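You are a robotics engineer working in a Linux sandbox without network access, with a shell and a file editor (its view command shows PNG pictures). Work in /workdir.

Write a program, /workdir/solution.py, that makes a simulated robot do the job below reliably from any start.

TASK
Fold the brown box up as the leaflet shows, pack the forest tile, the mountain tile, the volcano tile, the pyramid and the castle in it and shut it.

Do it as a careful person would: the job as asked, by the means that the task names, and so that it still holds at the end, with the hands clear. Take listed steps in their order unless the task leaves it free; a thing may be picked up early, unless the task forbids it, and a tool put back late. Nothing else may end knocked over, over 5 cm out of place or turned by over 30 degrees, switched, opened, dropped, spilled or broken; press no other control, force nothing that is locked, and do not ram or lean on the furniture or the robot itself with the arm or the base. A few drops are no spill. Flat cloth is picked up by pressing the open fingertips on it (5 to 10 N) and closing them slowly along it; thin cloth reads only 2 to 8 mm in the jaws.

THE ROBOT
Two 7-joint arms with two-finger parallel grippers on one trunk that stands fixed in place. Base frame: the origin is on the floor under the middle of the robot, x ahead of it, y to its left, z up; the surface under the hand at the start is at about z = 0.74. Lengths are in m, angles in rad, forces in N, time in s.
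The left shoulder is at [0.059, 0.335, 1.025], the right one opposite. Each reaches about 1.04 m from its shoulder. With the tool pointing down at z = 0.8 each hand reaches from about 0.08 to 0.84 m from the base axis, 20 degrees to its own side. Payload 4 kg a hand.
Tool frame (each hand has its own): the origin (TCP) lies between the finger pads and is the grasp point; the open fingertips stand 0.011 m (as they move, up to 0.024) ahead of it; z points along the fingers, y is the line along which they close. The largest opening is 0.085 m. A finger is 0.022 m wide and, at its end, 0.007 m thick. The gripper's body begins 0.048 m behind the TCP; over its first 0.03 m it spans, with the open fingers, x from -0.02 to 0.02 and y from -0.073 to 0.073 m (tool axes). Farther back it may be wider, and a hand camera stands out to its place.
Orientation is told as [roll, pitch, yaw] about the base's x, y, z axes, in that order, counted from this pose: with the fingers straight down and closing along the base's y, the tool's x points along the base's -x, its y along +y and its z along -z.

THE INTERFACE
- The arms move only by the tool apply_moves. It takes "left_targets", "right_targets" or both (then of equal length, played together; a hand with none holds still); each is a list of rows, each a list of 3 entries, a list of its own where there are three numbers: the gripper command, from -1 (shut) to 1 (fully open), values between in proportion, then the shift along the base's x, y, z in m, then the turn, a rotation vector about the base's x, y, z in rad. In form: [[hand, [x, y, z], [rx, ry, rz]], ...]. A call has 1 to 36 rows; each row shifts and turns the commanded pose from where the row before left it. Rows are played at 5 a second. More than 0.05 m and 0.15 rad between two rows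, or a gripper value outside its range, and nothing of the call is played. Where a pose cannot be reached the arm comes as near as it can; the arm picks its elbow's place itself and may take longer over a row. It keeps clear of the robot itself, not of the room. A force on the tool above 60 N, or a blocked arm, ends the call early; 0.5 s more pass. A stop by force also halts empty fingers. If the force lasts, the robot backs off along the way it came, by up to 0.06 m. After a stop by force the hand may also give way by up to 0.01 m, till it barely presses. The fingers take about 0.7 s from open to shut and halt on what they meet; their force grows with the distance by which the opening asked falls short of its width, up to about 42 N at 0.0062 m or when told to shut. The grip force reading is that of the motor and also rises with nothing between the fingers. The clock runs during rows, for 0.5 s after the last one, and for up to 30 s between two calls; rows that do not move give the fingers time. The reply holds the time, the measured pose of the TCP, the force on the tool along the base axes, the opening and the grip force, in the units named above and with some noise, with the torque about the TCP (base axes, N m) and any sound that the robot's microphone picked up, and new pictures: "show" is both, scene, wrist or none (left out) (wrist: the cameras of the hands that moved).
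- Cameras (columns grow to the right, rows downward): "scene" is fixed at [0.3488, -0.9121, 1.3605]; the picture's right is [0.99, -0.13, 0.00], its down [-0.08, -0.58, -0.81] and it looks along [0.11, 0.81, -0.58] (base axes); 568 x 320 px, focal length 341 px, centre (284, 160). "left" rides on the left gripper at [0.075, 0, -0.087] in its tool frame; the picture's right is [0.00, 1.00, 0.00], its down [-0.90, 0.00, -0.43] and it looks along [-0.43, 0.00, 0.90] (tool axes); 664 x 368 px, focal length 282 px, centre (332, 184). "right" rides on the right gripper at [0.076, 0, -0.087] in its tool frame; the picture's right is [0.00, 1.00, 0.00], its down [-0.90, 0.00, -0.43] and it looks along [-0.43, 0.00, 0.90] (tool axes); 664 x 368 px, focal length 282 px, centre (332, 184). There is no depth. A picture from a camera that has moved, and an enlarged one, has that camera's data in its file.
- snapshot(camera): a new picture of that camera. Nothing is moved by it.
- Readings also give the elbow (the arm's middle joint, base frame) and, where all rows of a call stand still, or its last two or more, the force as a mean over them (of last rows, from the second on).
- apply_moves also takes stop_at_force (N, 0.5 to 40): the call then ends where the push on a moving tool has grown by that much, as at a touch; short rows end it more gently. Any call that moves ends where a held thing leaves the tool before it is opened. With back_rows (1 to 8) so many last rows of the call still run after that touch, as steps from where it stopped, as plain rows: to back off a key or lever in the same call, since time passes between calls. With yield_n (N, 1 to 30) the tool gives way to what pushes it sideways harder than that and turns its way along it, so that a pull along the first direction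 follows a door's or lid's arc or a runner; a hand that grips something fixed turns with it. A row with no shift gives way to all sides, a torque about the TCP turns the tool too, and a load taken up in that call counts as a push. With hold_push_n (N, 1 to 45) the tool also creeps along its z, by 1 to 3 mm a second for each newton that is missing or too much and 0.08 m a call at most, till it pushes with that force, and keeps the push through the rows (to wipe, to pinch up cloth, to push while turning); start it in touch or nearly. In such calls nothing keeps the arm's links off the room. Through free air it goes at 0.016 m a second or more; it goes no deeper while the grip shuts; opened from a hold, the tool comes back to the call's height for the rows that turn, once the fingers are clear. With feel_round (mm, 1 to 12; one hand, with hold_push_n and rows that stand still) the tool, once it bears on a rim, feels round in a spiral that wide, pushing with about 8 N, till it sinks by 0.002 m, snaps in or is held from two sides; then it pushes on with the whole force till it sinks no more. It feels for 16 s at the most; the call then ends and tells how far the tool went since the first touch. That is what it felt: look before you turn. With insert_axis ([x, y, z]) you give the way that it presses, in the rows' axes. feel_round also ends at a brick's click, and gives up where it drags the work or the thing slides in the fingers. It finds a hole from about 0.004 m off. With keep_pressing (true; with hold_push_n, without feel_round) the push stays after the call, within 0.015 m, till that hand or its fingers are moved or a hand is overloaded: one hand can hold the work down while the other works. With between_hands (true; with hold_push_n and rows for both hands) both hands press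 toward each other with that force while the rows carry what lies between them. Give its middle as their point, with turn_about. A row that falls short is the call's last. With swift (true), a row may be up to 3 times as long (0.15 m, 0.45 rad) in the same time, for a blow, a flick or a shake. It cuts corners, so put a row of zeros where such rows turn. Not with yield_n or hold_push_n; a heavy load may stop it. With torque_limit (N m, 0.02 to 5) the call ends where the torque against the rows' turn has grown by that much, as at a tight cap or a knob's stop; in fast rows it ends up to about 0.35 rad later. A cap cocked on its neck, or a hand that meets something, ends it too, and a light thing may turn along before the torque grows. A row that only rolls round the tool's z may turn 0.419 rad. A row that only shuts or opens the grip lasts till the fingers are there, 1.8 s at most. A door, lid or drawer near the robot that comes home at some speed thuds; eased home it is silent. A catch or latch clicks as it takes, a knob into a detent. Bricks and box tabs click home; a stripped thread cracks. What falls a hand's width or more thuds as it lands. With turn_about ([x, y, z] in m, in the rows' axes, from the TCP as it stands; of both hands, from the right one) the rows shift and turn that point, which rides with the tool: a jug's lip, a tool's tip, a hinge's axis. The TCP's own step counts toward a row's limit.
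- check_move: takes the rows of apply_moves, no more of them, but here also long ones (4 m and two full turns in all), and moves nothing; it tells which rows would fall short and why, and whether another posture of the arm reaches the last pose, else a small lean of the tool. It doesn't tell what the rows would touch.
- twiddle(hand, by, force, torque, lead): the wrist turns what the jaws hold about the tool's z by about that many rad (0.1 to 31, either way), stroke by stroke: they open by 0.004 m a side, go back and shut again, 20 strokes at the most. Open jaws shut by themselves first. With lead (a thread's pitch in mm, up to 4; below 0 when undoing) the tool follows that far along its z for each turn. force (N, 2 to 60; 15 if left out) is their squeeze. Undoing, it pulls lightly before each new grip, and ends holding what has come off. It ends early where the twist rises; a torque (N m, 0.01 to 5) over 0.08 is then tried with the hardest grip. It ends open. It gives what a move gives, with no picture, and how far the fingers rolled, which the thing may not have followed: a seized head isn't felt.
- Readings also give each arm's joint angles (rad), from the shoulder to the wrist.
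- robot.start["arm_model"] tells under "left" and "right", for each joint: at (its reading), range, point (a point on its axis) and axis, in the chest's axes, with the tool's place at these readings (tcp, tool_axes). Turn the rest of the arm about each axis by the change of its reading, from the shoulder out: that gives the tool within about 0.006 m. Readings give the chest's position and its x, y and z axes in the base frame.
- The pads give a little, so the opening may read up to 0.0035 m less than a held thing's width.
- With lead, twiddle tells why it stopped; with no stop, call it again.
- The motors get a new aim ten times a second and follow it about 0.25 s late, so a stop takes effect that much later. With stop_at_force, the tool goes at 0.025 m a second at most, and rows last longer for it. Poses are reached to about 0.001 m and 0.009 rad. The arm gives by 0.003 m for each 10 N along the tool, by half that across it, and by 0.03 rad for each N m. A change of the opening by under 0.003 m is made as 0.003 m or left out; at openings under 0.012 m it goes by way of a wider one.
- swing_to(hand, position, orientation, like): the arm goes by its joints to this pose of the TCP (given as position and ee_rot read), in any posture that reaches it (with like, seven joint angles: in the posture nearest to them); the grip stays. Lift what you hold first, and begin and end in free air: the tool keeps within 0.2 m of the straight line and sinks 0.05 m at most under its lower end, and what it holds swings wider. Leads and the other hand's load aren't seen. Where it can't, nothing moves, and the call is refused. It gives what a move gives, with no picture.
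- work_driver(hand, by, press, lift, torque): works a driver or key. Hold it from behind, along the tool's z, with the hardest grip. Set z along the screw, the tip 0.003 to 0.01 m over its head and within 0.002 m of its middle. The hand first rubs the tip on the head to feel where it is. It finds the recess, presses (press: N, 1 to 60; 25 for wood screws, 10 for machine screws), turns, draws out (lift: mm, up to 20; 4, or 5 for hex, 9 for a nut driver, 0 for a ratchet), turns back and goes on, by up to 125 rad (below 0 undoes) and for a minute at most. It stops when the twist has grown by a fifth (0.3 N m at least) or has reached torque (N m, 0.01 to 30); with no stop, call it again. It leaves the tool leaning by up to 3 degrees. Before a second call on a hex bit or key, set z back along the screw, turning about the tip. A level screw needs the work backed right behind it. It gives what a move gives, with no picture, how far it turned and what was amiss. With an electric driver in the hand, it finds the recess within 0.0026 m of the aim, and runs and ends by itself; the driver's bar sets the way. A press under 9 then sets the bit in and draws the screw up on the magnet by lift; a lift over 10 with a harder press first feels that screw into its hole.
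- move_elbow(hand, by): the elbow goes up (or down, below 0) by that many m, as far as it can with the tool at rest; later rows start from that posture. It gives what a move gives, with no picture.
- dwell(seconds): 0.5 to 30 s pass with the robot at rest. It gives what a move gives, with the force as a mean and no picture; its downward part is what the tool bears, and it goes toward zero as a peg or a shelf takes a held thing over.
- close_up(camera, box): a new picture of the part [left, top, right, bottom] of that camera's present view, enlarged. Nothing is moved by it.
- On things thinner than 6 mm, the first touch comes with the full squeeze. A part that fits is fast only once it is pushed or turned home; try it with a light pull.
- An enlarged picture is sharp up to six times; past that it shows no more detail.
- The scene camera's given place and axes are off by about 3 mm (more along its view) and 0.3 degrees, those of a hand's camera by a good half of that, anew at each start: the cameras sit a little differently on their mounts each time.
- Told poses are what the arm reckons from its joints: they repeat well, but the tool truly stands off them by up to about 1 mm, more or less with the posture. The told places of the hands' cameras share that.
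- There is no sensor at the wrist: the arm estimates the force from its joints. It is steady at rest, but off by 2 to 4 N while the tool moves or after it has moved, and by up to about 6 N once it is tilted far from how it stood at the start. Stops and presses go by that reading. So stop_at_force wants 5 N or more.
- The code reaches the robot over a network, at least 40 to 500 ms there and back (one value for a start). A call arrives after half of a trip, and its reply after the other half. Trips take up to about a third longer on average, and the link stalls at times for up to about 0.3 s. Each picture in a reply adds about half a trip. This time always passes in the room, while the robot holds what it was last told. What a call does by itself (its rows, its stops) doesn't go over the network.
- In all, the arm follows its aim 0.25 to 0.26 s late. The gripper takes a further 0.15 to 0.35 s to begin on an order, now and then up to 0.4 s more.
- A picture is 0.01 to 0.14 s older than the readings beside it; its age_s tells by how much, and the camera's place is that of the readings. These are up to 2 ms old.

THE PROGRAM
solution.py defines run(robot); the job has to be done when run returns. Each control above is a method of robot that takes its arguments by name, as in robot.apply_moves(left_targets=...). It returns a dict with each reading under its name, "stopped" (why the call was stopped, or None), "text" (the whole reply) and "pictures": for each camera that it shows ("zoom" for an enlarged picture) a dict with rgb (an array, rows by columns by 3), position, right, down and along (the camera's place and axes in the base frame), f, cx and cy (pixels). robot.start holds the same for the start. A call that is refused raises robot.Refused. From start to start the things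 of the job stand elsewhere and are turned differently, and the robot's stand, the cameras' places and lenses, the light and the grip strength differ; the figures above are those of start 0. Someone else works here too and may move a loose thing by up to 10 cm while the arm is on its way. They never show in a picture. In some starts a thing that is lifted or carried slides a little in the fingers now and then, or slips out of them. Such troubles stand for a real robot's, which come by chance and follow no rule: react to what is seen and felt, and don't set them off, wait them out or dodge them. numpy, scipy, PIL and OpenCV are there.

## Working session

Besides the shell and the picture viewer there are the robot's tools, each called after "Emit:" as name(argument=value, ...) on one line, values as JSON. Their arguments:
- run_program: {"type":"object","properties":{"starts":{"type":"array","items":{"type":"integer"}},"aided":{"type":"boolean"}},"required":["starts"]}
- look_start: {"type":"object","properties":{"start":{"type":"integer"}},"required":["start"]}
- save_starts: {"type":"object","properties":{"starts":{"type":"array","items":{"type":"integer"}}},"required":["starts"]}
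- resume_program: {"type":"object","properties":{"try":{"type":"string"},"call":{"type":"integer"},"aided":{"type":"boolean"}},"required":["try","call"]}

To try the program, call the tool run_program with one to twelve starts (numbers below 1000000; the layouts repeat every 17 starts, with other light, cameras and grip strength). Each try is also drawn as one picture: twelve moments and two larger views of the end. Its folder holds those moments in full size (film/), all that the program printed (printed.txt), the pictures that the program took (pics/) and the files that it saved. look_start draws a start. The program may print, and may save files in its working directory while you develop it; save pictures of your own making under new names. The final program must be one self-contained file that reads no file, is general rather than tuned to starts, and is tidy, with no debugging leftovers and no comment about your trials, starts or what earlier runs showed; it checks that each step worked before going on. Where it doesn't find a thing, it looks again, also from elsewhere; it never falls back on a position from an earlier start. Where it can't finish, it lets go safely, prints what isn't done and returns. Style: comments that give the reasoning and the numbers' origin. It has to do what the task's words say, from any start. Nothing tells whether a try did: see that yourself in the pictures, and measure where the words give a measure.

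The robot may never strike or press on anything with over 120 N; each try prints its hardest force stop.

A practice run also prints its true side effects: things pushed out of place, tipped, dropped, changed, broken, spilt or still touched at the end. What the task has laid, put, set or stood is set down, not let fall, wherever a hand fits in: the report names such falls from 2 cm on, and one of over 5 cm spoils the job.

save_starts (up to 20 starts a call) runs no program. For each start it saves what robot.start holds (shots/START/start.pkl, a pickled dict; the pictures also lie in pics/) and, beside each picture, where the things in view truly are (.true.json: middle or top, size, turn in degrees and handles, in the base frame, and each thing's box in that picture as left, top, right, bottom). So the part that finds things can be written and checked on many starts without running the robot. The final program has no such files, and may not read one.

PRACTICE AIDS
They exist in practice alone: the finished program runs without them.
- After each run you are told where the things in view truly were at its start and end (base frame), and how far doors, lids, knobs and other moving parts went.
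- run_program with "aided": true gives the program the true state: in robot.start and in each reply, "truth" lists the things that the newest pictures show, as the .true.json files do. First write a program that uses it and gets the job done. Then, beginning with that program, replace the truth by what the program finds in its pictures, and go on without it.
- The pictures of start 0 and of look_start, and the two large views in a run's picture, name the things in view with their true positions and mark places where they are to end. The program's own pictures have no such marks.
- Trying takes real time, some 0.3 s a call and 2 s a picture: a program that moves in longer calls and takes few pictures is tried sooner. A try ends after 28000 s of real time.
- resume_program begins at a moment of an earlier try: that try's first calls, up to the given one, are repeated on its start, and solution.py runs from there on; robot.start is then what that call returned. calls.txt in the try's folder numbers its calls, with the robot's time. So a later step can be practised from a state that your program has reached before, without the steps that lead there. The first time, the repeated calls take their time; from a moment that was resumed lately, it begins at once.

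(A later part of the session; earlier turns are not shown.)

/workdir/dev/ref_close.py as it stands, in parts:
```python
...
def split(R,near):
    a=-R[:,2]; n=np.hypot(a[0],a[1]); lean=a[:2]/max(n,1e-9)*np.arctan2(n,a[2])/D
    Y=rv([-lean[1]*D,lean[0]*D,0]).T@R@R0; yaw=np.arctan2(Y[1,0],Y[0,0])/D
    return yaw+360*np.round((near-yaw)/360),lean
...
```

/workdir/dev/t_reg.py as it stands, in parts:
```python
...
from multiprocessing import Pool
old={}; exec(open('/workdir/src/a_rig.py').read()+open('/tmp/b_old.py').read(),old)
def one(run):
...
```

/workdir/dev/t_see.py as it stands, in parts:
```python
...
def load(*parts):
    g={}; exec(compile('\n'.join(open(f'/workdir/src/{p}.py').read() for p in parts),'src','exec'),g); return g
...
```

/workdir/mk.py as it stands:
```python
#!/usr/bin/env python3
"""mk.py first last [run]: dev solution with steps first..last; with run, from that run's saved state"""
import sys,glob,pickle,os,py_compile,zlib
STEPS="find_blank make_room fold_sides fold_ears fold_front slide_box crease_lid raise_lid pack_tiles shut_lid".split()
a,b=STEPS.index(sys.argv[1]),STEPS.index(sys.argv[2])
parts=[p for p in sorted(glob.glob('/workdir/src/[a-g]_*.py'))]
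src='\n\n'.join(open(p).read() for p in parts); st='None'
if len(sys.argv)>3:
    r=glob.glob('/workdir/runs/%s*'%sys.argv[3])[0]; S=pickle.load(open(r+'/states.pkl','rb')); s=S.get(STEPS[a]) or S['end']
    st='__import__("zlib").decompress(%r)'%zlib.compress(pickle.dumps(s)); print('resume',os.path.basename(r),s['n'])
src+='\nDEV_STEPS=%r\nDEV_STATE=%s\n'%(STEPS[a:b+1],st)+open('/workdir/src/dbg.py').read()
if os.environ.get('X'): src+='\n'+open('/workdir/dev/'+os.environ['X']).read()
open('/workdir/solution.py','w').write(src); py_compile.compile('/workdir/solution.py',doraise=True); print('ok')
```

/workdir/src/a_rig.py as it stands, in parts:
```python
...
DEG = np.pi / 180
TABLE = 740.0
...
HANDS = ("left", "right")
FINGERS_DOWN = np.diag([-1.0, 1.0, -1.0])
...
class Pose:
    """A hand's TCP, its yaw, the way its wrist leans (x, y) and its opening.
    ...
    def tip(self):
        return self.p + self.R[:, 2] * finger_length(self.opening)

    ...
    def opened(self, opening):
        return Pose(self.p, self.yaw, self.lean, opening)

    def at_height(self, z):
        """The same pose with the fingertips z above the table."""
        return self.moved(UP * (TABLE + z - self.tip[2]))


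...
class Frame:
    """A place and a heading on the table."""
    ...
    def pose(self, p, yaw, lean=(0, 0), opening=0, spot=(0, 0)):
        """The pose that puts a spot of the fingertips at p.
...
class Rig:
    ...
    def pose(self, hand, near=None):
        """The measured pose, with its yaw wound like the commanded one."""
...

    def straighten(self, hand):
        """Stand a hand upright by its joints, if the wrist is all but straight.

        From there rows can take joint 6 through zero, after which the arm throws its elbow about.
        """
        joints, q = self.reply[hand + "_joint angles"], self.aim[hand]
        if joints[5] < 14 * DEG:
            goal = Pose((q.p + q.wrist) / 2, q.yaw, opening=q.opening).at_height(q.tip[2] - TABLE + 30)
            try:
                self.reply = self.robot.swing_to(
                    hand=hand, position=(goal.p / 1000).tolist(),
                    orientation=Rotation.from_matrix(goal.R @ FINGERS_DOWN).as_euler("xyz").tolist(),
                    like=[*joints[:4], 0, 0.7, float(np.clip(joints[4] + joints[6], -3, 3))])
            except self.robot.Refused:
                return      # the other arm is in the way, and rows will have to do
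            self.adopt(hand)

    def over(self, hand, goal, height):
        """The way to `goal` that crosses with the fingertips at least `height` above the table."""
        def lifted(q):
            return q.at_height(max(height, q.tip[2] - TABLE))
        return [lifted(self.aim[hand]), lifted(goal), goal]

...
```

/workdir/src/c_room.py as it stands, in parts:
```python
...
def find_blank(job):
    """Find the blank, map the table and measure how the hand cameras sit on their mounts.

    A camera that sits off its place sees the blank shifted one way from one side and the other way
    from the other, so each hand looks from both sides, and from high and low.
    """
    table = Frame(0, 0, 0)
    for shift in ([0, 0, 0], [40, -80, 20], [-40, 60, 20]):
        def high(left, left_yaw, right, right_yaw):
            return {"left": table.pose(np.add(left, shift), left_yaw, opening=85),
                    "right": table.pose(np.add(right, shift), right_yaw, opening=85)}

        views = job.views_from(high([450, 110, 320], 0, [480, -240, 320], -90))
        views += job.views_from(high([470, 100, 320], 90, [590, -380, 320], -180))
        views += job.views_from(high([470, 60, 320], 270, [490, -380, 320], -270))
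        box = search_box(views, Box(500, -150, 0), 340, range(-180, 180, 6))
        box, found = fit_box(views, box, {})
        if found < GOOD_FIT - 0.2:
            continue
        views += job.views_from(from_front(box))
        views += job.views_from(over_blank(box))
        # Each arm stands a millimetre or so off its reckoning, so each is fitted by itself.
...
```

```bash
cd /workdir; cat src/d_fold.py
```

```text
# ---------------------------------------------------------------------------------------------
# Folding

class Flap:
    """A flat panel with a free edge, as the right or left hand's pad works on it.

    The hand leans 5 degrees outward, so that only the outer finger reaches the table.
    """

    def __init__(self, box, hand, hinge, out, length, yaw, opening):
        self.box, self.hand, self.length, self.yaw, self.opening = box, hand, length, yaw, opening
        self.hinge, self.way = np.array(hinge, float), np.array(out, float)
        self.out = box.R @ [*out, 0]

    def pad(self, r, z, lean=5):
        """The pad's lower edge r outward of the hinge and z above the table."""
        return self.box.pose([*(self.hinge + self.way * r), z], self.yaw, lean * self.way,
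                             self.opening, self.way * self.opening / 2)

    def behind(self, angle):
        """The pad's edge on the outer face of the panel at this angle, 10 mm from its end."""
        r, half = self.length - 10, CARD / 2
        return self.pad(r * cos(angle) + half * sin(angle), half + r * sin(angle) - half * cos(angle))

    def hook(self, rig, top=60, push=15, stiffness=5.5, more=0, lean=5):
        """Pry the panel off the table: no finger gets under it.

        The pad pushes on the cut edge with `push`, along the card, and takes it round by friction
        against the crease's `stiffness` (1.6 N m per m of crease). The edge is found by touch,
        with the fingertip bearing on the table with 5 N. Once the edge is up, the push may grow
        by `more` and the hand come over to `lean`. Returns whether it stayed on the pad.
        """
        hand, out, length = self.hand, self.out, self.length
        rig.travel({hand: rig.over(hand, self.pad(length + 10, 12), 90)}, rest=1)
        give, free = rig.give(hand), rig.force(hand)
        want = out * (push + 1) + UP * 5
        rig.move({hand: [rig.loaded(self.pad(length + r, 0), out * force + UP * 5, give)
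                         for r, force in ((10, 0), (2, 3), (0, push + 1))]}, step=4)
        for _ in range(4):
            excess = rig.force(hand) - free - want
            excess = out * (excess @ out) + UP * excess[2]
            if np.abs(excess).max() < 3:
                break
            rig.move({hand: rig.aim[hand].moved(0.85 * give @ excess)}, step=4)
        self.hinge += self.way * np.clip((rig.pose(hand).p - self.pad(length, 0).p) @ out + 1, -3, 3)
        slack = rig.aim[hand].p - rig.loaded(self.pad(length, 0), want, give).p
        arc = []
        for a in np.linspace(0, top, 11):
            force = ((push + np.interp(a, [10, 25], [0, more])) * (out * cos(a) + UP * sin(a))
                     + stiffness * np.interp(a, [0, 20, 60], [0, 1, 0.7]) * (out * sin(a) - UP * cos(a)))
            q = self.pad(length * cos(a), length * sin(a), np.interp(a, [20, top], [5, lean]))
            arc.append(rig.loaded(q, force, give).moved(slack * np.interp(a, [0, 40], [1, 0])))
        rig.move({hand: arc}, step=6)
        held = np.linalg.norm(rig.force(hand) - free) > 6
        rig.travel({hand: [self.pad((length + 4) * cos(top), (length + 4) * sin(top), lean),
                           self.pad(length + 12, length * sin(top))]}, step=15)
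        return held

    def sweep(self, rig, angle, seconds):
        """Get behind the pried-up panel, bend it to `angle` and hold it there: creases creep."""
        hand, length = self.hand, self.length
        rig.travel({hand: rig.over(hand, self.pad(length + 8, 4), 0)}, step=20)
        way = [self.pad(length * cos(a), max(3, length * sin(a) - 12)) for a in range(20, 61, 10)]
        rig.move({hand: way + [self.behind(a) for a in np.linspace(70, angle, 9)]}, step=8)
        rig.bend(hand, self.behind(angle))
        if seconds:
            rig.dwell(seconds)
        rig.travel({hand: [self.behind(a) for a in np.linspace(angle, 70, 5)]
                    + [self.pad(length - 5, length - 10), self.pad(length - 5, 90)]}, step=20)


def crease(job, name, flap, watch, rest, angle, seconds, **prying):
    """Bend a panel until it stands by itself at rest = (least, wanted) degrees.

    flap(box) tells how it is worked; `angle` and `seconds` are those of the first try.
    """
    for count in range(8):
        if job.box.angles[name] >= rest[0]:
            return
        work = flap(job.box)
        # From above, a panel that is less than 65 degrees up can look like a flat one, and prying
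        # it again does no harm. One that slid off the pad may be up all the same, so every second
        # time the sweep follows anyway.
        if job.box.angles[name] < 65 and not work.hook(job.rig, **prying) and count % 2 == 0:
            job.look(watch(job.box), {name: 8}, [{name: a} for a in range(0, 36, 5)])
            continue
        job.expect(watch, {name: 15}, [{name: a} for a in range(0, 111, 5)])
        work.sweep(job.rig, angle, seconds)
        job.check()
        if job.box.angles[name] > 15:
            # It keeps about half of what is added to the bend.
            angle = min(angle + 2 * (rest[1] - job.box.angles[name]), angle + 8, 176)
    if job.box.angles[name] < rest[0] - 3:
        raise Trouble(f"the {name} does not stay up")


def side_flap(box, k):
    return Flap(box, "right", (k * 96.5, -22), (k, 0), 49, -270, 85)


def from_behind(box):
    """The right camera over the back wall, looking forward along the box."""
    return {"right": box.pose([0, -110, 150], -270)}


def fold_sides(job):
    """Both sides must stand at 85 or more, or the inner wall will land on their ears.

    Their ears meet the floor before 150 degrees, so the rest has to come from holding them there.
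    """
    job.hold("left", floor_spot, 35, from_behind)
    for k, side in SIDE.items():
        crease(job, f"{side} side", lambda box: side_flap(box, k), from_behind, (85.5, 88), 151, 20)
        for end in END.values():
            job.box.angles[f"{side} {end} ear"] = -9   # levered outward by the deep bend
        job.look(from_behind(job.box), {f"{side} {end} ear": 8 for end in END.values()})


def ear_grip(box, hand, k, j, angle, opening=0, z=25):
    """A hand astride the ear of side k and end j, 40 mm from its hinge."""
    yaw = 180 - 90 * k if hand == "left" else 90 * k - 180
    if (hand, k, j) == ("right", 1, 1):
        yaw = -270
    return box.pose([k * (96.5 - 40 * sin(angle)), j * (78.5 + 40 * cos(angle)), z],
                    yaw + k * j * angle, opening=opening)


def fold_ear(job, hand, k, j, watch):
    """Pinch an ear and turn it in; a push would lean its side wall outward again.

    Held at 148 degrees for 4 s, it comes back to 86. The opening tells that it is in the jaws.
    """
    rig, name = job.rig, f"{SIDE[k]} {END[j]} ear"
    for _ in range(3):
        def grip(*args):
            return ear_grip(job.box, hand, k, j, *args)

        now = job.box.angles[name]
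        rig.travel({hand: rig.over(hand, grip(now, 44, 65), 90)})
        if not rig.move({hand: grip(now, 44)}, step=20, rest=0, stop_at_force=10):
            rig.move({hand: grip(max(now, 0))}, rest=3)
            if 0.8 < rig.width(hand) < 6:
                job.expect(watch, {name: 10}, [{name: a} for a in range(0, 71, 10)])
                rig.move({hand: [grip(a) for a in np.linspace(max(now, 0), 148, 21)]})
                rig.dwell(4)
                rig.move({hand: [grip(a) for a in np.linspace(148, 86, 10)]}, rest=0)
                rig.move({hand: grip(86, 30)}, rest=3)
                job.lift(hand, 90)
                job.box.angles[name], job.unsure = 86, None
                return
            rig.move({hand: grip(now, 44)}, rest=3)
        job.lift(hand)
        job.look(watch(job.box), {name: 10})
    raise Trouble(f"the {name} could not be gripped")


def aside_spot(box):
    """The left hand on the floor, clear of the right one at the far front ear."""
    return box.pose([-32, 20, CARD], 90, (-12, 30), 0, (-7, 11))


def back_spot(box):
    """The right hand on the back of the floor, leaning out of the left hand's way."""
    return box.pose([0, -55, CARD], -180, (0, -25), 0, (0, -7))


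def fold_ears(job):
    """The right hand does three ears; for the last it holds, and the left does it."""
    for k, j, spot in ((1, -1, floor_spot), (-1, -1, floor_spot), (1, 1, aside_spot)):
        if job.box.angles[f"{SIDE[k]} {END[j]} ear"] < 80:
            job.hold("left", spot, 30, from_behind)
            fold_ear(job, "right", k, j, from_behind)
    if job.box.angles["near front ear"] < 80:
        job.stand(from_behind(job.box))
        job.hold("right", back_spot, 35, from_front)
        fold_ear(job, "left", -1, 1, from_front)


def wall_grip(box, opening=0):
    """The left hand astride the front wall and the inner wall, low down."""
    return box.pose([0, 78.8, 14], 180, opening=opening)


def wall_top_spot(box):
    """The right hand on the near end of the wall's top, leaning away from the left one."""
    return box.pose([-80, 75, 55], -270, (-12, -25))


def inner_finger(box, v, z, lean, opening, behind=0):
    """The left hand across the front wall, with its inner pad at (v, z) or `behind` it."""
    return box.pose([0, v, z], 180, (0, lean), opening, (0, -opening / 2 - behind))


def roll_front(job):
    """Raise the front wall and roll the inner wall over it, in one stroke of a finger."""
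    # The back of the finger gets under the curled-up edge and takes it over the top, 15 mm from
    # that edge. The hand is shut while it is low, where the second finger would meet the board.
    stroke = [(205, 45, 25, 0), (188, 9, 25, 0), (177, 9, 25, 0), (164, 29, 25, 0), (144, 50, 25, 0),
              (132, 62, 23, 10), (115, 74, 20, 24), (97, 81, 17, 38), (77, 83, 15, 50),
              (66, 82, 15, 50), (55, 79, 15, 50), (47, 72, 15, 50), (40, 65, 15, 50), (34, 58, 15, 50)]
    rig, stroke = job.rig, [inner_finger(job.box, *q, behind=7) for q in stroke]
    rig.travel({"left": rig.over("left", stroke[0], 45)}, rest=2)
    rig.travel({"left": stroke[1]}, step=20)
    rig.move({"left": stroke[2:]}, step=6)
    swing_inner_wall(job, 0)


def regain_front(job):
    """Rolled before and sprung open, the wall leans outward: come astride it and stand it up."""
    def astride(tilt, r):
        v, z = 82 - 37 * cos(tilt) + r * sin(tilt), 37 * sin(tilt) + r * cos(tilt)
        return inner_finger(job.box, v, z, tilt, 42)

    rig, tilt = job.rig, 90 - job.box.angles["front wall"]
    rig.travel({"left": rig.over("left", astride(tilt, 85), 100)})
    rig.move({"left": [astride(a, 33) for a in np.linspace(tilt, 5, 6)]}, step=6)
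    swing_inner_wall(job, 40)


def swing_inner_wall(job, start):
    """One pad swings the inner wall down about its hinge (v 75.5, z 51); the other backs the wall."""
    way = []
    for c in range(start, 81, 10):
        v, z = 75.5 - 38 * cos(c) - 1.5 * sin(c), 51 - 38 * sin(c) + 1.5 * cos(c)
        lean = np.interp(c, [15, 60], [15, 0])
        way.append(inner_finger(job.box, v, z, lean, (84 - v) / cos(lean)))
    job.rig.move({"left": way}, step=3)
    job.rig.move({"left": wall_grip(job.box)}, rest=4)
    if 2 * CARD < job.rig.width("left") < 5 * CARD:     # wall, ear and inner wall
        click_tabs(job)
    job.rig.move({"left": wall_grip(job.box, 85)}, rest=4)


def click_tabs(job):
    """Press on the wall's top while the pinch comes and goes, until the tabs click into the slots.

    A tight pinch brings the tabs over the slots but keeps the inner wall from sliding down.
    """
    rig, box = job.rig, job.box
    near = box.pose([-70, 10, 95], -270, (-8, -25))
    job.lift("right", 90)
    rig.travel({"right": [near, wall_top_spot(box).at_height(80)]})
    rig.raise_elbow("right")
    rig.move({"left": wall_grip(box, 13)}, rest=4)
    rig.press({"right": wall_top_spot(box)}, 27)
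    for opening in (0, 13) * 4:
        if rig.clicks >= 2:
            break
        rig.move({"left": wall_grip(box, opening)}, rest=4)
    if rig.clicks >= 2:
        # The tabs click 1 mm short of home; at about 33 N the top's creases give the rest.
        rig.move({"left": wall_grip(box, 13)}, rest=4)
        rig.press({"right": wall_top_spot(box)}, 35)
    rig.move({"right": wall_top_spot(box).at_height(70)}, step=10, rest=0)
    rig.travel({"right": [near, near.moved(box.R @ [35, -60, 40])]})
    job.lift("right")


def fold_front(job):
    """Roll the front wall over the ears until the pictures show that it stays up: it is latched."""
    rig, names = job.rig, ("front wall", "wall top", "inner wall")
    # Latched; rolled and sprung open again; pried up only; flat.
    states = [dict(zip(names, angles))
              for angles in ((89, 83, 97), (51, 23, 72), (0, 0, 25), (0, 0, 0))]
    for _ in range(5):
        if job.box.angles["front wall"] > 80:
            job.box = job.box.folded(states[0])
            return
        job.hold("right", back_spot, 35, from_front)
        job.expect(lambda box: {**from_front(box), **from_behind(box)}, dict.fromkeys(names, 6), states)
        rig.clicks = 0
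        # Prying about the wall's top curls the far end up; the whole plate would slip off.
        plate = Flap(job.box, "left", (0, 135), (0, 1), 50.3, 180, 55)
        if job.box.angles["front wall"] > 30:
            regain_front(job)
        elif (job.box.angles["inner wall"] > 12
              or plate.hook(rig, 66, push=17, stiffness=6, more=11, lean=-20)):
            roll_front(job)
        for hand in HANDS:
            job.lift(hand)
        job.check()
    raise Trouble("the front wall does not latch")


def folding_poses(box):
    """The poses of the first half of the job that are nearest to and farthest from the shoulders."""
    return [("left", floor_spot(box)), ("left", wall_grip(box)), ("right", wall_top_spot(box)),
            ("left", ear_grip(box, "left", -1, 1, 148)), ("right", ear_grip(box, "right", 1, 1, 0)),
            ("right", ear_grip(box, "right", -1, -1, 0)), ("right", back_spot(box)),
            ("right", side_flap(box, -1).pad(60, 0)), ("right", side_flap(box, 1).pad(60, 0)),
            ("right", tail_spot(box))]


def make_room(job):
    """Bring the blank to where the hands get all round it."""
    area = [(-158, -280), (-100, -345), (100, -345), (165, -280), (175, 140), (100, 212),
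            (-100, 212), (-158, 140)]
    drag(job, area, folding_poses, lambda box: box.pose([0, 160, CARD], 90, (0, 12), 0, (0, 11)))
```

```bash
cd /workdir; ls shots; python3 - <<'E'
import pickle,numpy as np,glob
np.set_printoptions(precision=2,suppress=True,linewidth=200)
for f in sorted(glob.glob('shots/*/start.pkl'),key=lambda f:int(f.split('/')[1])):
    s=pickle.load(open(f,'rb'))
    print(f.split('/')[1],np.array(s['left_joint angles']),np.array(s['left_position']),np.array(s['right_joint angles']),np.array(s['right_position']))
print()
for f in sorted(glob.glob('runs/*/states.pkl')):
    S=pickle.load(open(f,'rb'))
    if 'find_blank' in S:
        m=S['find_blank']['model']; print(f.split('/')[1],np.array(m['left']['at']),np.array(m['right']['at']))
E
```

```text
0
1
10
11
12
13
14
15
16
2
3
4
5
6
7
8
9
0 [-0.16  0.27 -0.39  1.46  0.1   1.44  2.92] [0.47 0.28 1.08] [ 0.24  0.36 -0.42  1.33  0.14  1.48  2.49] [ 0.45 -0.11  1.08]
1 [-0.14  0.5  -0.71  1.41  0.32  1.36  2.56] [0.51 0.19 1.02] [ 0.02  0.36 -0.65  1.47  0.22  1.39  2.46] [ 0.44 -0.13  1.06]
2 [-0.13  0.47 -0.62  1.5   0.28  1.25  2.62] [0.5  0.21 1.  ] [-0.71  0.6  -1.42  1.51  0.59  1.54  2.44] [ 0.47 -0.28  1.06]
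3 [ 0.22  0.39  0.61  1.5  -0.23  1.31 -2.73] [0.5  0.42 1.02] [ 0.11  0.56 -0.53  1.27  0.28  1.38  2.52] [ 0.53 -0.12  1.01]
4 [-0.21  0.48 -0.67  1.59  0.32  1.18  2.62] [0.49 0.23 0.97] [-0.26  0.56 -0.86  1.52  0.44  1.26  2.48] [ 0.5  -0.2   0.98]
5 [-0.2   0.39 -0.54  1.59  0.21  1.22  2.76] [0.48 0.25 1.  ] [-0.47  0.56 -1.18  1.41  0.51  1.51  2.46] [ 0.49 -0.23  1.06]
6 [-0.2   0.49 -0.68  1.57  0.33  1.19  2.6 ] [0.5  0.22 0.97] [-0.24  0.59 -0.88  1.51  0.46  1.26  2.45] [ 0.51 -0.2   0.98]
7 [ 0.05  0.29 -0.52  1.52  0.15  1.37  2.56] [0.43 0.16 1.06] [-0.32  0.52 -0.98  1.36  0.43  1.48  2.51] [ 0.5  -0.21  1.06]
8 [ 2.35 -0.78  1.38  1.54  0.77  1.73  2.25] [0.46 0.29 1.07] [ 0.26  0.4  -0.43  1.37  0.17  1.41  2.46] [ 0.45 -0.09  1.06]
9 [-0.24  0.33 -0.58  1.44  0.18  1.43  2.8 ] [0.48 0.26 1.07] [-0.14  0.55 -0.8   1.36  0.39  1.4   2.49] [ 0.51 -0.18  1.03]
10 [-0.24  0.47  0.49  1.39 -0.22  1.34 -2.4 ] [0.48 0.58 1.02] [ 0.9   0.42  0.08  1.33 -0.04  1.39  2.31] [0.37 0.03 1.04]
11 [-0.2   0.43 -0.62  1.57  0.26  1.23  2.68] [0.49 0.23 0.99] [-0.2   0.31 -0.83  1.5   0.23  1.43  2.51] [ 0.43 -0.17  1.08]
12 [-0.24  0.54 -0.86  1.47  0.41  1.32  2.5 ] [0.5 0.2 1. ] [-0.39  0.56 -1.1   1.38  0.49  1.5   2.46] [ 0.5  -0.22  1.06]
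13 [-0.1   0.51 -0.6   1.52  0.29  1.21  2.59] [0.51 0.2  0.98] [-0.62  0.69 -1.15  1.42  0.62  1.43  2.62] [ 0.53 -0.33  1.  ]
14 [-0.6   0.39 -1.03  1.48  0.33  1.46  2.71] [0.46 0.29 1.08] [ 0.    0.61 -0.7   1.33  0.38  1.34  2.44] [ 0.53 -0.13  0.99]
15 [ 0.05  0.37  0.66  1.5  -0.23  1.35 -2.51] [0.47 0.5  1.04] [ 0.43  0.45 -0.28  1.38  0.12  1.33  2.44] [ 0.46 -0.06  1.02]
16 [ 0.2   0.3   0.84  1.55 -0.23  1.39 -2.48] [0.44 0.5  1.06] [ 0.61  0.28 -0.17  1.44  0.05  1.43  2.36] [ 0.37 -0.04  1.08]

054_start34 [-0.17  0.43 -0.65  1.44  0.26  1.35  2.65] [ 0.15  0.4  -0.57  1.42  0.22  1.39  2.42]
054_start37 [-0.39  0.58 -0.74  1.4   0.39  1.31  2.77] [ 0.25  0.37 -0.42  1.35  0.15  1.45  2.48]
054_start47 [-0.08  0.49 -0.64  1.37  0.29  1.38  2.58] [-0.31  0.34 -0.97  1.54  0.28  1.41  2.46]
065_start51 [ 0.43  0.64  0.85  1.37 -0.47  1.34 -2.71] [-0.24  0.54 -0.88  1.41  0.42  1.38  2.49]
065_start54 [ 0.68  0.44  1.15  1.5  -0.4   1.46 -2.67] [ 0.04  0.59 -0.62  1.36  0.34  1.3   2.48]
065_start62 [-0.18  0.49 -0.71  1.49  0.33  1.28  2.58] [-0.41  0.73 -1.    1.35  0.61  1.38  2.55]
065_start67 [-0.14  0.53  0.56  1.41 -0.28  1.28 -2.42] [ 0.65  0.31 -0.12  1.56  0.04  1.27  2.36]
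071_start101 [-0.14  0.46  0.55  1.44 -0.24  1.31 -2.43] [ 0.47  0.53 -0.27  1.41  0.15  1.22  2.38]
071_start102 [-0.14  0.32 -0.45  1.47  0.14  1.38  2.83] [-0.01  0.55 -0.63  1.35  0.32  1.35  2.51]
071_start109 [-0.22  0.52 -0.76  1.54  0.38  1.23  2.54] [-0.31  0.57 -0.98  1.46  0.47  1.37  2.45]
071_start115 [-0.04  0.5  -0.61  1.36  0.28  1.36  2.57] [-0.68  0.65 -1.42  1.55  0.64  1.5   2.38]
072_start104 [ 0.09  0.56 -0.51  1.34  0.27  1.3   2.53] [-0.74  0.67 -1.49  1.6   0.67  1.5   2.36]
072_start106 [-0.16  0.39 -0.53  1.53  0.21  1.27  2.74] [-0.34  0.57 -1.02  1.45  0.48  1.39  2.45]
072_start107 [-0.27  0.44 -0.68  1.61  0.29  1.2   2.67] [-0.46  0.57 -1.16  1.42  0.52  1.48  2.45]
072_start119 [ 0.45  0.61  0.91  1.43 -0.49  1.34 -2.66] [-0.23  0.58 -0.87  1.49  0.45  1.29  2.46]
075_start120 [-0.03  0.27 -0.57  1.54  0.14  1.38  2.59] [-0.06  0.35 -0.72  1.52  0.24  1.36  2.46]
075_start121 [-0.2   0.45 -0.73  1.39  0.3   1.41  2.62] [-0.43  0.73 -0.98  1.32  0.6   1.39  2.61]
075_start125 [-0.32  0.5  -0.88  1.49  0.39  1.34  2.55] [-0.41  0.57 -1.03  1.56  0.5   1.29  2.46]
075_start127 [-0.66  0.51 -1.23  1.56  0.49  1.41  2.54] [ 0.06  0.37 -0.64  1.45  0.22  1.39  2.44]
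075_start128 [-0.24  0.35 -0.58  1.51  0.19  1.35  2.78] [-0.42  0.48 -0.93  1.54  0.39  1.32  2.58]
075_start129 [-0.14  0.4   0.62  1.39 -0.23  1.42 -2.39] [ 0.82  0.43 -0.    1.53  0.    1.18  2.32]
077_start130 [-0.05  0.56 -0.7   1.35  0.36  1.35  2.49] [-0.45  0.57 -1.16  1.43  0.52  1.48  2.44]
077_start131 [-0.58  0.65 -1.03  1.52  0.57  1.3   2.63] [ 0.05  0.38 -0.66  1.41  0.23  1.43  2.43]
077_start133 [-0.79  0.57 -1.37  1.63  0.56  1.41  2.49] [ 0.57  0.27 -0.21  1.5   0.06  1.37  2.36]
077_start134 [ 0.64  0.57  1.26  1.63 -0.55  1.36 -2.45] [ 0.61  0.27 -0.16  1.44  0.04  1.44  2.38]
077_start135 [ 0.11  0.19  0.59  1.59 -0.11  1.4  -2.65] [ 0.66  0.3  -0.1   1.55  0.03  1.3   2.38]
078_start143 [ 0.13  0.37 -0.57  1.4   0.2   1.42  2.45] [-0.22  0.52 -0.88  1.34  0.4   1.46  2.51]
078_start147 [ 0.09  0.34 -0.54  1.47  0.17  1.38  2.5 ] [-0.47  0.53 -1.16  1.38  0.49  1.53  2.49]
078_start149 [ 0.02  0.32 -0.6   1.43  0.18  1.45  2.52] [-0.26  0.26 -0.82  1.53  0.19  1.43  2.57]
080_start200 [ 0.01  0.58 -0.71  1.25  0.37  1.44  2.46] [-0.26  0.55 -0.85  1.51  0.42  1.28  2.5 ]
081_start200 [ 0.01  0.58 -0.71  1.25  0.37  1.44  2.46] [-0.26  0.55 -0.85  1.51  0.42  1.28  2.5 ]
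083_start207 [ 2.37 -0.8   1.41  1.57  0.79  1.68  2.22] [ 0.4   0.41 -0.28  1.31  0.11  1.44  2.47]
```

Emit:
save_starts(starts=[300,301,302,303,304,305,306,307,308,309,310,311,312,313,314,315,316,317,318,319])

```text
shots/300: start.pkl, pics/000_scene.true.json, pics/000_right.true.json, pics/000_left.true.json
shots/301: start.pkl, pics/000_scene.true.json, pics/000_right.true.json, pics/000_left.true.json
shots/302: start.pkl, pics/000_scene.true.json, pics/000_right.true.json, pics/000_left.true.json
shots/303: start.pkl, pics/000_scene.true.json, pics/000_right.true.json, pics/000_left.true.json
shots/304: start.pkl, pics/000_scene.true.json, pics/000_right.true.json, pics/000_left.true.json
shots/305: start.pkl, pics/000_scene.true.json, pics/000_right.true.json, pics/000_left.true.json
shots/306: start.pkl, pics/000_scene.true.json, pics/000_right.true.json, pics/000_left.true.json
shots/307: start.pkl, pics/000_scene.true.json, pics/000_right.true.json, pics/000_left.true.json
shots/308: start.pkl, pics/000_scene.true.json, pics/000_right.true.json, pics/000_left.true.json
shots/309: start.pkl, pics/000_scene.true.json, pics/000_right.true.json, pics/000_left.true.json
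shots/310: start.pkl, pics/000_scene.true.json, pics/000_right.true.json, pics/000_left.true.json
shots/311: start.pkl, pics/000_scene.true.json, pics/000_right.true.json, pics/000_left.true.json
shots/312: start.pkl, pics/000_scene.true.json, pics/000_right.true.json, pics/000_left.true.json
shots/313: start.pkl, pics/000_scene.true.json, pics/000_right.true.json, pics/000_left.true.json
shots/314: start.pkl, pics/000_scene.true.json, pics/000_right.true.json, pics/000_left.true.json
shots/315: start.pkl, pics/000_scene.true.json, pics/000_right.true.json, pics/000_left.true.json
shots/316: start.pkl, pics/000_scene.true.json, pics/000_right.true.json, pics/000_left.true.json
shots/317: start.pkl, pics/000_scene.true.json, pics/000_right.true.json, pics/000_left.true.json
shots/318: start.pkl, pics/000_scene.true.json, pics/000_right.true.json, pics/000_left.true.json
shots/319: start.pkl, pics/000_scene.true.json, pics/000_right.true.json, pics/000_left.true.json
```

Emit:
save_starts(starts=[320,321,322,323,324,325,326,327,328,329,330,331,332,333,334,335,336,337,338,339])

```text
shots/320: start.pkl, pics/000_scene.true.json, pics/000_right.true.json, pics/000_left.true.json
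shots/321: start.pkl, pics/000_scene.true.json, pics/000_right.true.json, pics/000_left.true.json
shots/322: start.pkl, pics/000_scene.true.json, pics/000_right.true.json, pics/000_left.true.json
shots/323: start.pkl, pics/000_scene.true.json, pics/000_right.true.json, pics/000_left.true.json
shots/324: start.pkl, pics/000_scene.true.json, pics/000_right.true.json, pics/000_left.true.json
shots/325: start.pkl, pics/000_scene.true.json, pics/000_right.true.json, pics/000_left.true.json
shots/326: start.pkl, pics/000_scene.true.json, pics/000_right.true.json, pics/000_left.true.json
shots/327: start.pkl, pics/000_scene.true.json, pics/000_right.true.json, pics/000_left.true.json
shots/328: start.pkl, pics/000_scene.true.json, pics/000_right.true.json, pics/000_left.true.json
shots/329: start.pkl, pics/000_scene.true.json, pics/000_right.true.json, pics/000_left.true.json
shots/330: start.pkl, pics/000_scene.true.json, pics/000_right.true.json, pics/000_left.true.json
shots/331: start.pkl, pics/000_scene.true.json, pics/000_right.true.json, pics/000_left.true.json
shots/332: start.pkl, pics/000_scene.true.json, pics/000_right.true.json, pics/000_left.true.json
shots/333: start.pkl, pics/000_scene.true.json, pics/000_right.true.json, pics/000_left.true.json
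shots/334: start.pkl, pics/000_scene.true.json, pics/000_right.true.json, pics/000_left.true.json
shots/335: start.pkl, pics/000_scene.true.json, pics/000_right.true.json, pics/000_left.true.json
shots/336: start.pkl, pics/000_scene.true.json, pics/000_right.true.json, pics/000_left.true.json
shots/337: start.pkl, pics/000_scene.true.json, pics/000_right.true.json, pics/000_left.true.json
shots/338: start.pkl, pics/000_scene.true.json, pics/000_right.true.json, pics/000_left.true.json
shots/339: start.pkl, pics/000_scene.true.json, pics/000_right.true.json, pics/000_left.true.json
```

Emit:
save_starts(starts=[340,341,342,343,344,345,346,347,348,349,350,351,352,353,354,355,356,357,358,359])

```text
shots/340: start.pkl, pics/000_scene.true.json, pics/000_right.true.json, pics/000_left.true.json
shots/341: start.pkl, pics/000_scene.true.json, pics/000_right.true.json, pics/000_left.true.json
shots/342: start.pkl, pics/000_scene.true.json, pics/000_right.true.json, pics/000_left.true.json
shots/343: start.pkl, pics/000_scene.true.json, pics/000_right.true.json, pics/000_left.true.json
shots/344: start.pkl, pics/000_scene.true.json, pics/000_right.true.json, pics/000_left.true.json
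shots/345: start.pkl, pics/000_scene.true.json, pics/000_right.true.json, pics/000_left.true.json
shots/346: start.pkl, pics/000_scene.true.json, pics/000_right.true.json, pics/000_left.true.json
shots/347: start.pkl, pics/000_scene.true.json, pics/000_right.true.json, pics/000_left.true.json
shots/348: start.pkl, pics/000_scene.true.json, pics/000_right.true.json, pics/000_left.true.json
shots/349: start.pkl, pics/000_scene.true.json, pics/000_right.true.json, pics/000_left.true.json
shots/350: start.pkl, pics/000_scene.true.json, pics/000_right.true.json, pics/000_left.true.json
shots/351: start.pkl, pics/000_scene.true.json, pics/000_right.true.json, pics/000_left.true.json
shots/352: start.pkl, pics/000_scene.true.json, pics/000_right.true.json, pics/000_left.true.json
shots/353: start.pkl, pics/000_scene.true.json, pics/000_right.true.json, pics/000_left.true.json
shots/354: start.pkl, pics/000_scene.true.json, pics/000_right.true.json, pics/000_left.true.json
shots/355: start.pkl, pics/000_scene.true.json, pics/000_right.true.json, pics/000_left.true.json
shots/356: start.pkl, pics/000_scene.true.json, pics/000_right.true.json, pics/000_left.true.json
shots/357: start.pkl, pics/000_scene.true.json, pics/000_right.true.json, pics/000_left.true.json
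shots/358: start.pkl, pics/000_scene.true.json, pics/000_right.true.json, pics/000_left.true.json
shots/359: start.pkl, pics/000_scene.true.json, pics/000_right.true.json, pics/000_left.true.json
```

```bash
cd /workdir; python3 - <<'E'
import pickle,numpy as np,glob
np.set_printoptions(precision=2,suppress=True,linewidth=200)
for f in sorted(glob.glob('shots/3??/start.pkl'),key=lambda f:int(f.split('/')[1])):
    s=pickle.load(open(f,'rb')); n=int(f.split('/')[1])
    print(n,n%17,np.array(s['left_joint angles']),np.array(s['left_position']),np.array(s['right_joint angles']),np.array(s['right_position']))
E
```

```text
300 11 [-0.14  0.53 -0.69  1.48  0.34  1.26  2.54] [0.51 0.19 0.99] [-0.52  0.51 -1.18  1.4   0.47  1.53  2.52] [ 0.48 -0.25  1.08]
301 12 [-0.39  0.67 -1.21  1.46  0.63  1.44  2.32] [0.5  0.21 1.01] [-0.16  0.31 -0.79  1.49  0.22  1.43  2.51] [ 0.43 -0.17  1.08]
302 13 [-0.27  0.64 -1.1   1.35  0.56  1.48  2.36] [0.51 0.18 1.03] [-0.78  0.67 -1.51  1.61  0.67  1.51  2.37] [ 0.46 -0.3   1.03]
303 14 [-0.77  0.45 -1.28  1.52  0.43  1.49  2.63] [0.45 0.3  1.07] [-0.02  0.55 -0.65  1.37  0.33  1.32  2.51] [ 0.52 -0.16  1.  ]
304 15 [ 0.16  0.37  0.59  1.57 -0.21  1.27 -2.67] [0.48 0.44 1.01] [ 0.43  0.51 -0.31  1.42  0.15  1.23  2.39] [ 0.46 -0.04  0.98]
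305 16 [ 0.26  0.71  1.    1.35 -0.59  1.4  -2.42] [0.57 0.47 0.97] [ 0.73  0.34 -0.07  1.48  0.02  1.33  2.35] [ 0.38 -0.02  1.04]
306 0 [-0.27  0.48 -0.8   1.5   0.35  1.3   2.58] [0.5  0.22 1.01] [-0.2   0.35 -0.89  1.46  0.27  1.46  2.45] [ 0.43 -0.16  1.08]
307 1 [-0.08  0.34 -0.38  1.5   0.13  1.33  2.83] [0.48 0.25 1.04] [-0.14  0.31 -0.78  1.47  0.22  1.45  2.5 ] [ 0.43 -0.16  1.08]
308 2 [ 0.03  0.58 -0.66  1.27  0.35  1.4   2.47] [0.53 0.13 1.02] [-0.79  0.64 -1.51  1.57  0.63  1.53  2.42] [ 0.46 -0.3   1.05]
309 3 [-0.67  0.75 -1.19  1.44  0.69  1.42  2.61] [0.54 0.35 0.98] [ 0.05  0.56 -0.54  1.39  0.29  1.27  2.53] [ 0.52 -0.15  0.98]
310 4 [-0.17  0.4  -0.55  1.54  0.22  1.26  2.73] [0.49 0.24 1.01] [-0.17  0.54 -0.85  1.32  0.4   1.46  2.49] [ 0.51 -0.18  1.04]
311 5 [-0.05  0.21 -0.52  1.57  0.11  1.39  2.66] [0.42 0.19 1.07] [-0.08  0.55 -0.7   1.39  0.35  1.33  2.51] [ 0.52 -0.17  1.01]
312 6 [-0.16  0.41 -0.57  1.52  0.23  1.28  2.71] [0.49 0.23 1.01] [-0.12  0.33 -0.77  1.48  0.23  1.43  2.49] [ 0.43 -0.16  1.07]
313 7 [-0.08  0.27 -0.64  1.5   0.16  1.42  2.57] [0.43 0.17 1.08] [-0.45  0.69 -1.    1.44  0.58  1.33  2.56] [ 0.55 -0.28  0.97]
314 8 [ 0.61  0.52  1.09  1.5  -0.46  1.4  -2.64] [0.51 0.36 1.02] [ 0.39  0.42 -0.33  1.24  0.13  1.49  2.44] [ 0.46 -0.06  1.08]
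315 9 [ 0.05  0.24 -0.45  1.53  0.1   1.39  2.63] [0.43 0.18 1.07] [-0.03  0.55 -0.67  1.33  0.34  1.37  2.51] [ 0.52 -0.15  1.02]
316 10 [-0.1   0.5   0.67  1.3  -0.3   1.45 -2.4 ] [0.5  0.56 1.04] [ 0.84  0.39  0.01  1.32 -0.    1.43  2.31] [0.38 0.02 1.06]
317 11 [-0.12  0.46 -0.64  1.39  0.27  1.39  2.62] [0.51 0.2  1.04] [-0.38  0.56 -1.09  1.4   0.5   1.47  2.45] [ 0.5  -0.22  1.05]
318 12 [ 0.01  0.2  -0.43  1.57  0.09  1.38  2.69] [0.42 0.19 1.07] [-0.11  0.59 -0.78  1.41  0.42  1.3   2.45] [ 0.52 -0.16  0.99]
319 13 [-0.07  0.59 -0.73  1.4   0.4   1.3   2.46] [0.52 0.15 0.99] [-0.43  0.57 -1.07  1.53  0.51  1.35  2.45] [ 0.49 -0.23  1.  ]
320 14 [-0.48  0.54 -0.79  1.43  0.39  1.34  2.81] [0.53 0.33 1.01] [ 0.14  0.41 -0.57  1.45  0.22  1.35  2.42] [ 0.45 -0.1   1.04]
321 15 [ 0.02  0.55  0.82  1.26 -0.39  1.5  -2.38] [0.52 0.55 1.05] [ 0.66  0.33 -0.12  1.58  0.04  1.24  2.36] [ 0.37 -0.04  1.01]
322 16 [ 0.    0.52  0.72  1.34 -0.34  1.4  -2.44] [0.51 0.53 1.02] [ 0.88  0.41  0.05  1.31 -0.02  1.43  2.31] [0.38 0.03 1.06]
323 0 [-0.48  0.36 -1.17  1.55  0.33  1.45  2.43] [0.42 0.2  1.08] [ 0.01  0.56 -0.64  1.34  0.33  1.35  2.5 ] [ 0.52 -0.15  1.01]
324 1 [-0.27  0.53 -0.83  1.54  0.41  1.25  2.52] [0.5  0.21 0.98] [-0.19  0.52 -0.82  1.39  0.38  1.39  2.52] [ 0.51 -0.19  1.03]
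325 2 [ 0.18  0.36 -0.48  1.4   0.17  1.42  2.48] [0.45 0.11 1.06] [-0.35  0.35 -1.03  1.51  0.3   1.45  2.45] [ 0.42 -0.18  1.08]
326 3 [-0.54  0.65 -1.    1.44  0.55  1.35  2.65] [0.54 0.32 0.99] [ 0.44  0.41 -0.23  1.29  0.09  1.45  2.48] [ 0.46 -0.07  1.07]
327 4 [-0.62  0.52 -1.2   1.55  0.49  1.4   2.52] [0.47 0.27 1.03] [-0.19  0.31 -0.8   1.55  0.23  1.38  2.51] [ 0.43 -0.17  1.06]
328 5 [-0.25  0.4  -0.71  1.42  0.26  1.42  2.68] [0.49 0.23 1.06] [-0.04  0.58 -0.71  1.37  0.38  1.33  2.47] [ 0.52 -0.15  1.  ]
329 6 [-0.11  0.44 -0.61  1.36  0.25  1.42  2.65] [0.5  0.2  1.05] [-0.44  0.57 -1.16  1.43  0.53  1.47  2.44] [ 0.49 -0.23  1.04]
330 7 [-0.13  0.48 -0.61  1.52  0.28  1.23  2.62] [0.5  0.21 0.99] [-0.74  0.69 -1.49  1.62  0.69  1.48  2.34] [ 0.46 -0.29  1.02]
331 8 [ 0.71  0.47  1.14  1.49 -0.43  1.45 -2.71] [0.5  0.33 1.05] [ 0.7   0.31 -0.07  1.51  0.02  1.32  2.37] [ 0.37 -0.03  1.04]
332 9 [-0.13  0.53 -0.76  1.37  0.36  1.38  2.51] [0.51 0.18 1.02] [-0.43  0.55 -1.11  1.4   0.49  1.49  2.48] [ 0.49 -0.23  1.06]
333 10 [ 0.47  0.34  1.    1.6  -0.29  1.36 -2.58] [0.46 0.43 1.04] [ 0.7   0.33 -0.09  1.53  0.03  1.29  2.35] [ 0.38 -0.03  1.03]
334 11 [-0.21  0.56 -0.88  1.38  0.43  1.4   2.47] [0.51 0.18 1.02] [-0.16  0.53 -0.81  1.33  0.38  1.44  2.51] [ 0.51 -0.18  1.04]
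335 12 [-0.18  0.41 -0.57  1.55  0.23  1.25  2.72] [0.49 0.24 1.  ] [-0.43  0.58 -1.15  1.44  0.53  1.45  2.43] [ 0.49 -0.22  1.04]
336 13 [-0.11  0.26 -0.65  1.53  0.15  1.41  2.59] [0.42 0.18 1.07] [-0.62  0.54 -1.02  1.6   0.48  1.27  2.66] [ 0.49 -0.32  0.99]
337 14 [ 0.43  0.52  0.86  1.37 -0.4   1.42 -2.71] [0.54 0.37 1.03] [ 0.07  0.6  -0.61  1.31  0.34  1.33  2.46] [ 0.53 -0.12  0.99]
338 15 [ 0.04  0.6   0.76  1.31 -0.41  1.39 -2.44] [0.54 0.52 1.  ] [ 0.8   0.31  0.03  1.37 -0.01  1.46  2.38] [ 0.38 -0.02  1.08]
339 16 [-0.01  0.19  0.4   1.56 -0.08  1.41 -2.72] [0.43 0.46 1.08] [ 0.65  0.31 -0.14  1.5   0.04  1.33  2.35] [ 0.37 -0.04  1.04]
340 0 [-0.18  0.41 -0.63  1.42  0.24  1.38  2.68] [0.5  0.22 1.04] [ 0.1   0.62 -0.62  1.28  0.35  1.34  2.44] [ 0.53 -0.11  0.99]
341 1 [-0.15  0.43 -0.61  1.46  0.25  1.33  2.66] [0.5  0.22 1.03] [-0.2   0.28 -0.8   1.5   0.2   1.44  2.54] [ 0.42 -0.18  1.08]
342 2 [-0.    0.58 -0.66  1.36  0.36  1.32  2.47] [0.52 0.14 0.99] [-0.7   0.57 -1.39  1.48  0.56  1.55  2.47] [ 0.47 -0.28  1.07]
343 3 [-0.67  0.48 -1.19  1.57  0.45  1.4   2.58] [0.46 0.28 1.04] [ 0.37  0.42 -0.33  1.35  0.13  1.4   2.45] [ 0.45 -0.07  1.05]
344 4 [-0.02  0.36 -0.37  1.39  0.13  1.42  2.79] [0.49 0.23 1.06] [-0.29  0.53 -0.88  1.5   0.42  1.3   2.51] [ 0.5  -0.21  1.  ]
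345 5 [-0.51  0.58 -0.98  1.51  0.49  1.31  2.62] [0.51 0.29 0.99] [-0.11  0.54 -0.74  1.38  0.36  1.35  2.51] [ 0.52 -0.17  1.01]
346 6 [-0.19  0.48 -0.67  1.56  0.31  1.2   2.61] [0.5  0.22 0.98] [-0.11  0.34 -0.76  1.52  0.23  1.38  2.48] [ 0.43 -0.16  1.06]
347 7 [-0.07  0.61 -0.75  1.42  0.42  1.28  2.43] [0.52 0.15 0.98] [-0.49  0.74 -1.09  1.4   0.65  1.39  2.54] [ 0.56 -0.29  0.98]
348 8 [-0.53  0.36 -0.93  1.46  0.28  1.47  2.74] [0.46 0.28 1.08] [ 0.38  0.41 -0.31  1.29  0.12  1.47  2.46] [ 0.45 -0.07  1.07]
349 9 [-0.33  0.64 -0.97  1.4   0.53  1.37  2.5 ] [0.53 0.23 1.  ] [-0.42  0.57 -1.05  1.55  0.51  1.32  2.45] [ 0.49 -0.23  1.  ]
350 10 [ 0.47  0.32  0.99  1.58 -0.27  1.39 -2.59] [0.45 0.43 1.06] [ 0.76  0.33 -0.03  1.43  0.01  1.38  2.36] [ 0.38 -0.02  1.05]
351 11 [-0.21  0.47 -0.7   1.53  0.31  1.25  2.61] [0.5  0.22 0.99] [-0.14  0.32 -0.77  1.52  0.22  1.39  2.5 ] [ 0.43 -0.16  1.06]
352 12 [-0.07  0.35 -0.4   1.48  0.14  1.34  2.8 ] [0.49 0.24 1.04] [-0.17  0.54 -0.82  1.39  0.39  1.38  2.5 ] [ 0.51 -0.18  1.02]
353 13 [-0.05  0.57 -0.73  1.33  0.38  1.38  2.47] [0.52 0.15 1.01] [-0.58  0.69 -1.11  1.42  0.62  1.42  2.61] [ 0.54 -0.32  1.  ]
354 14 [ 2.38 -0.78  1.53  1.4   0.79  1.72  2.43] [0.51 0.32 1.07] [ 0.65  0.29 -0.12  1.5   0.04  1.35  2.37] [ 0.37 -0.04  1.05]
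355 15 [ 0.11  0.58  0.69  1.4  -0.37  1.29 -2.54] [0.55 0.48 0.98] [0.79 0.33 0.   1.39 0.   1.42 2.36] [ 0.38 -0.01  1.06]
356 16 [-0.01  0.59  0.8   1.28 -0.42  1.43 -2.36] [0.52 0.56 1.01] [ 0.81  0.37 -0.01  1.29  0.    1.48  2.32] [0.38 0.01 1.08]
357 0 [-0.23  0.43 -0.68  1.5   0.28  1.31  2.66] [0.49 0.23 1.02] [ 0.13  0.62 -0.56  1.27  0.33  1.34  2.45] [ 0.53 -0.1   0.99]
358 1 [-0.5   0.47 -1.03  1.5   0.4   1.4   2.59] [0.48 0.26 1.04] [-0.23  0.56 -0.9   1.4   0.43  1.39  2.47] [ 0.51 -0.19  1.02]
359 2 [-0.04  0.26 -0.56  1.55  0.14  1.37  2.6 ] [0.43 0.18 1.06] [-0.45  0.55 -1.08  1.52  0.49  1.37  2.47] [ 0.49 -0.24  1.02]
```

```bash
cd /workdir; python3 - <<'E'
p='src/a_rig.py'; s=open(p).read()
old=s[s.index('    def straighten(self, hand):'):s.index('    def over(self, hand, goal, height):')]
new='''    def swing(self, hand, goal, like):
        """Go by the joints, into the posture nearest to `like`, if the other arm is not in the way."""
        try:
            self.reply = self.robot.swing_to(
                hand=hand, position=(goal.p / 1000).tolist(), like=like,
                orientation=Rotation.from_matrix(goal.R @ FINGERS_DOWN).as_euler("xyz").tolist())
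        except self.robot.Refused:
            return
        self.aim[hand] = self.pose(hand, goal.yaw).opened(self.aim[hand].opening)

    def straighten(self, hand):
        """Stand a hand upright by its joints, if the wrist is all but straight.

        From there rows can take joint 6 through zero, after which the arm throws its elbow about.
        """
        joints, q = self.reply[hand + "_joint angles"], self.aim[hand]
        if joints[5] < 14 * DEG:
            goal = Pose((q.p + q.wrist) / 2, q.yaw, opening=q.opening).at_height(q.tip[2] - TABLE + 30)
            self.swing(hand, goal, [*joints[:4], 0, 0.7, float(np.clip(joints[4] + joints[6], -3, 3))])

    def unwind(self):
        """Bring both arms into the posture with the elbow up and joint 1 in the middle of its range.

        The same elbow place can be had with joints 1 and 3 half a turn on and joint 2 below zero.
        Rows never lead out of that posture, and in it joint 1 meets its stop over the table.
        """
        for hand, sense in zip(HANDS, (1, -1)):
            if abs(self.reply[hand + "_joint angles"][0]) > 100 * DEG:
                goal = Pose([450, 300 * sense, TABLE + 370], 90 * sense)
                self.swing(hand, goal, [0, 0.3, 0, 1.4, 0, 1.4, 1.5])

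'''
s=s.replace(old,new); open(p,'w').write(s)
p='src/c_room.py'; s=open(p).read()
s=s.replace('''    table = Frame(0, 0, 0)
    for shift in ([0, 0, 0], [40, -80, 20], [-40, 60, 20]):
        def high(left, left_yaw, right, right_yaw):
            return {"left": table.pose(np.add(left, shift), left_yaw, opening=85),
                    "right": table.pose(np.add(right, shift), right_yaw, opening=85)}

''','''    table = Frame(0, 0, 0)
    for shift in ([0, 0, 0], [40, -80, 20], [-40, 60, 20]):
        def high(left, left_yaw, right, right_yaw):
            return {"left": table.pose(np.add(left, shift), left_yaw, opening=85),
                    "right": table.pose(np.add(right, shift), right_yaw, opening=85)}

        job.rig.unwind()
''')
open(p,'w').write(s)
E
./mk.py find_blank make_room
```

```text
ok
```

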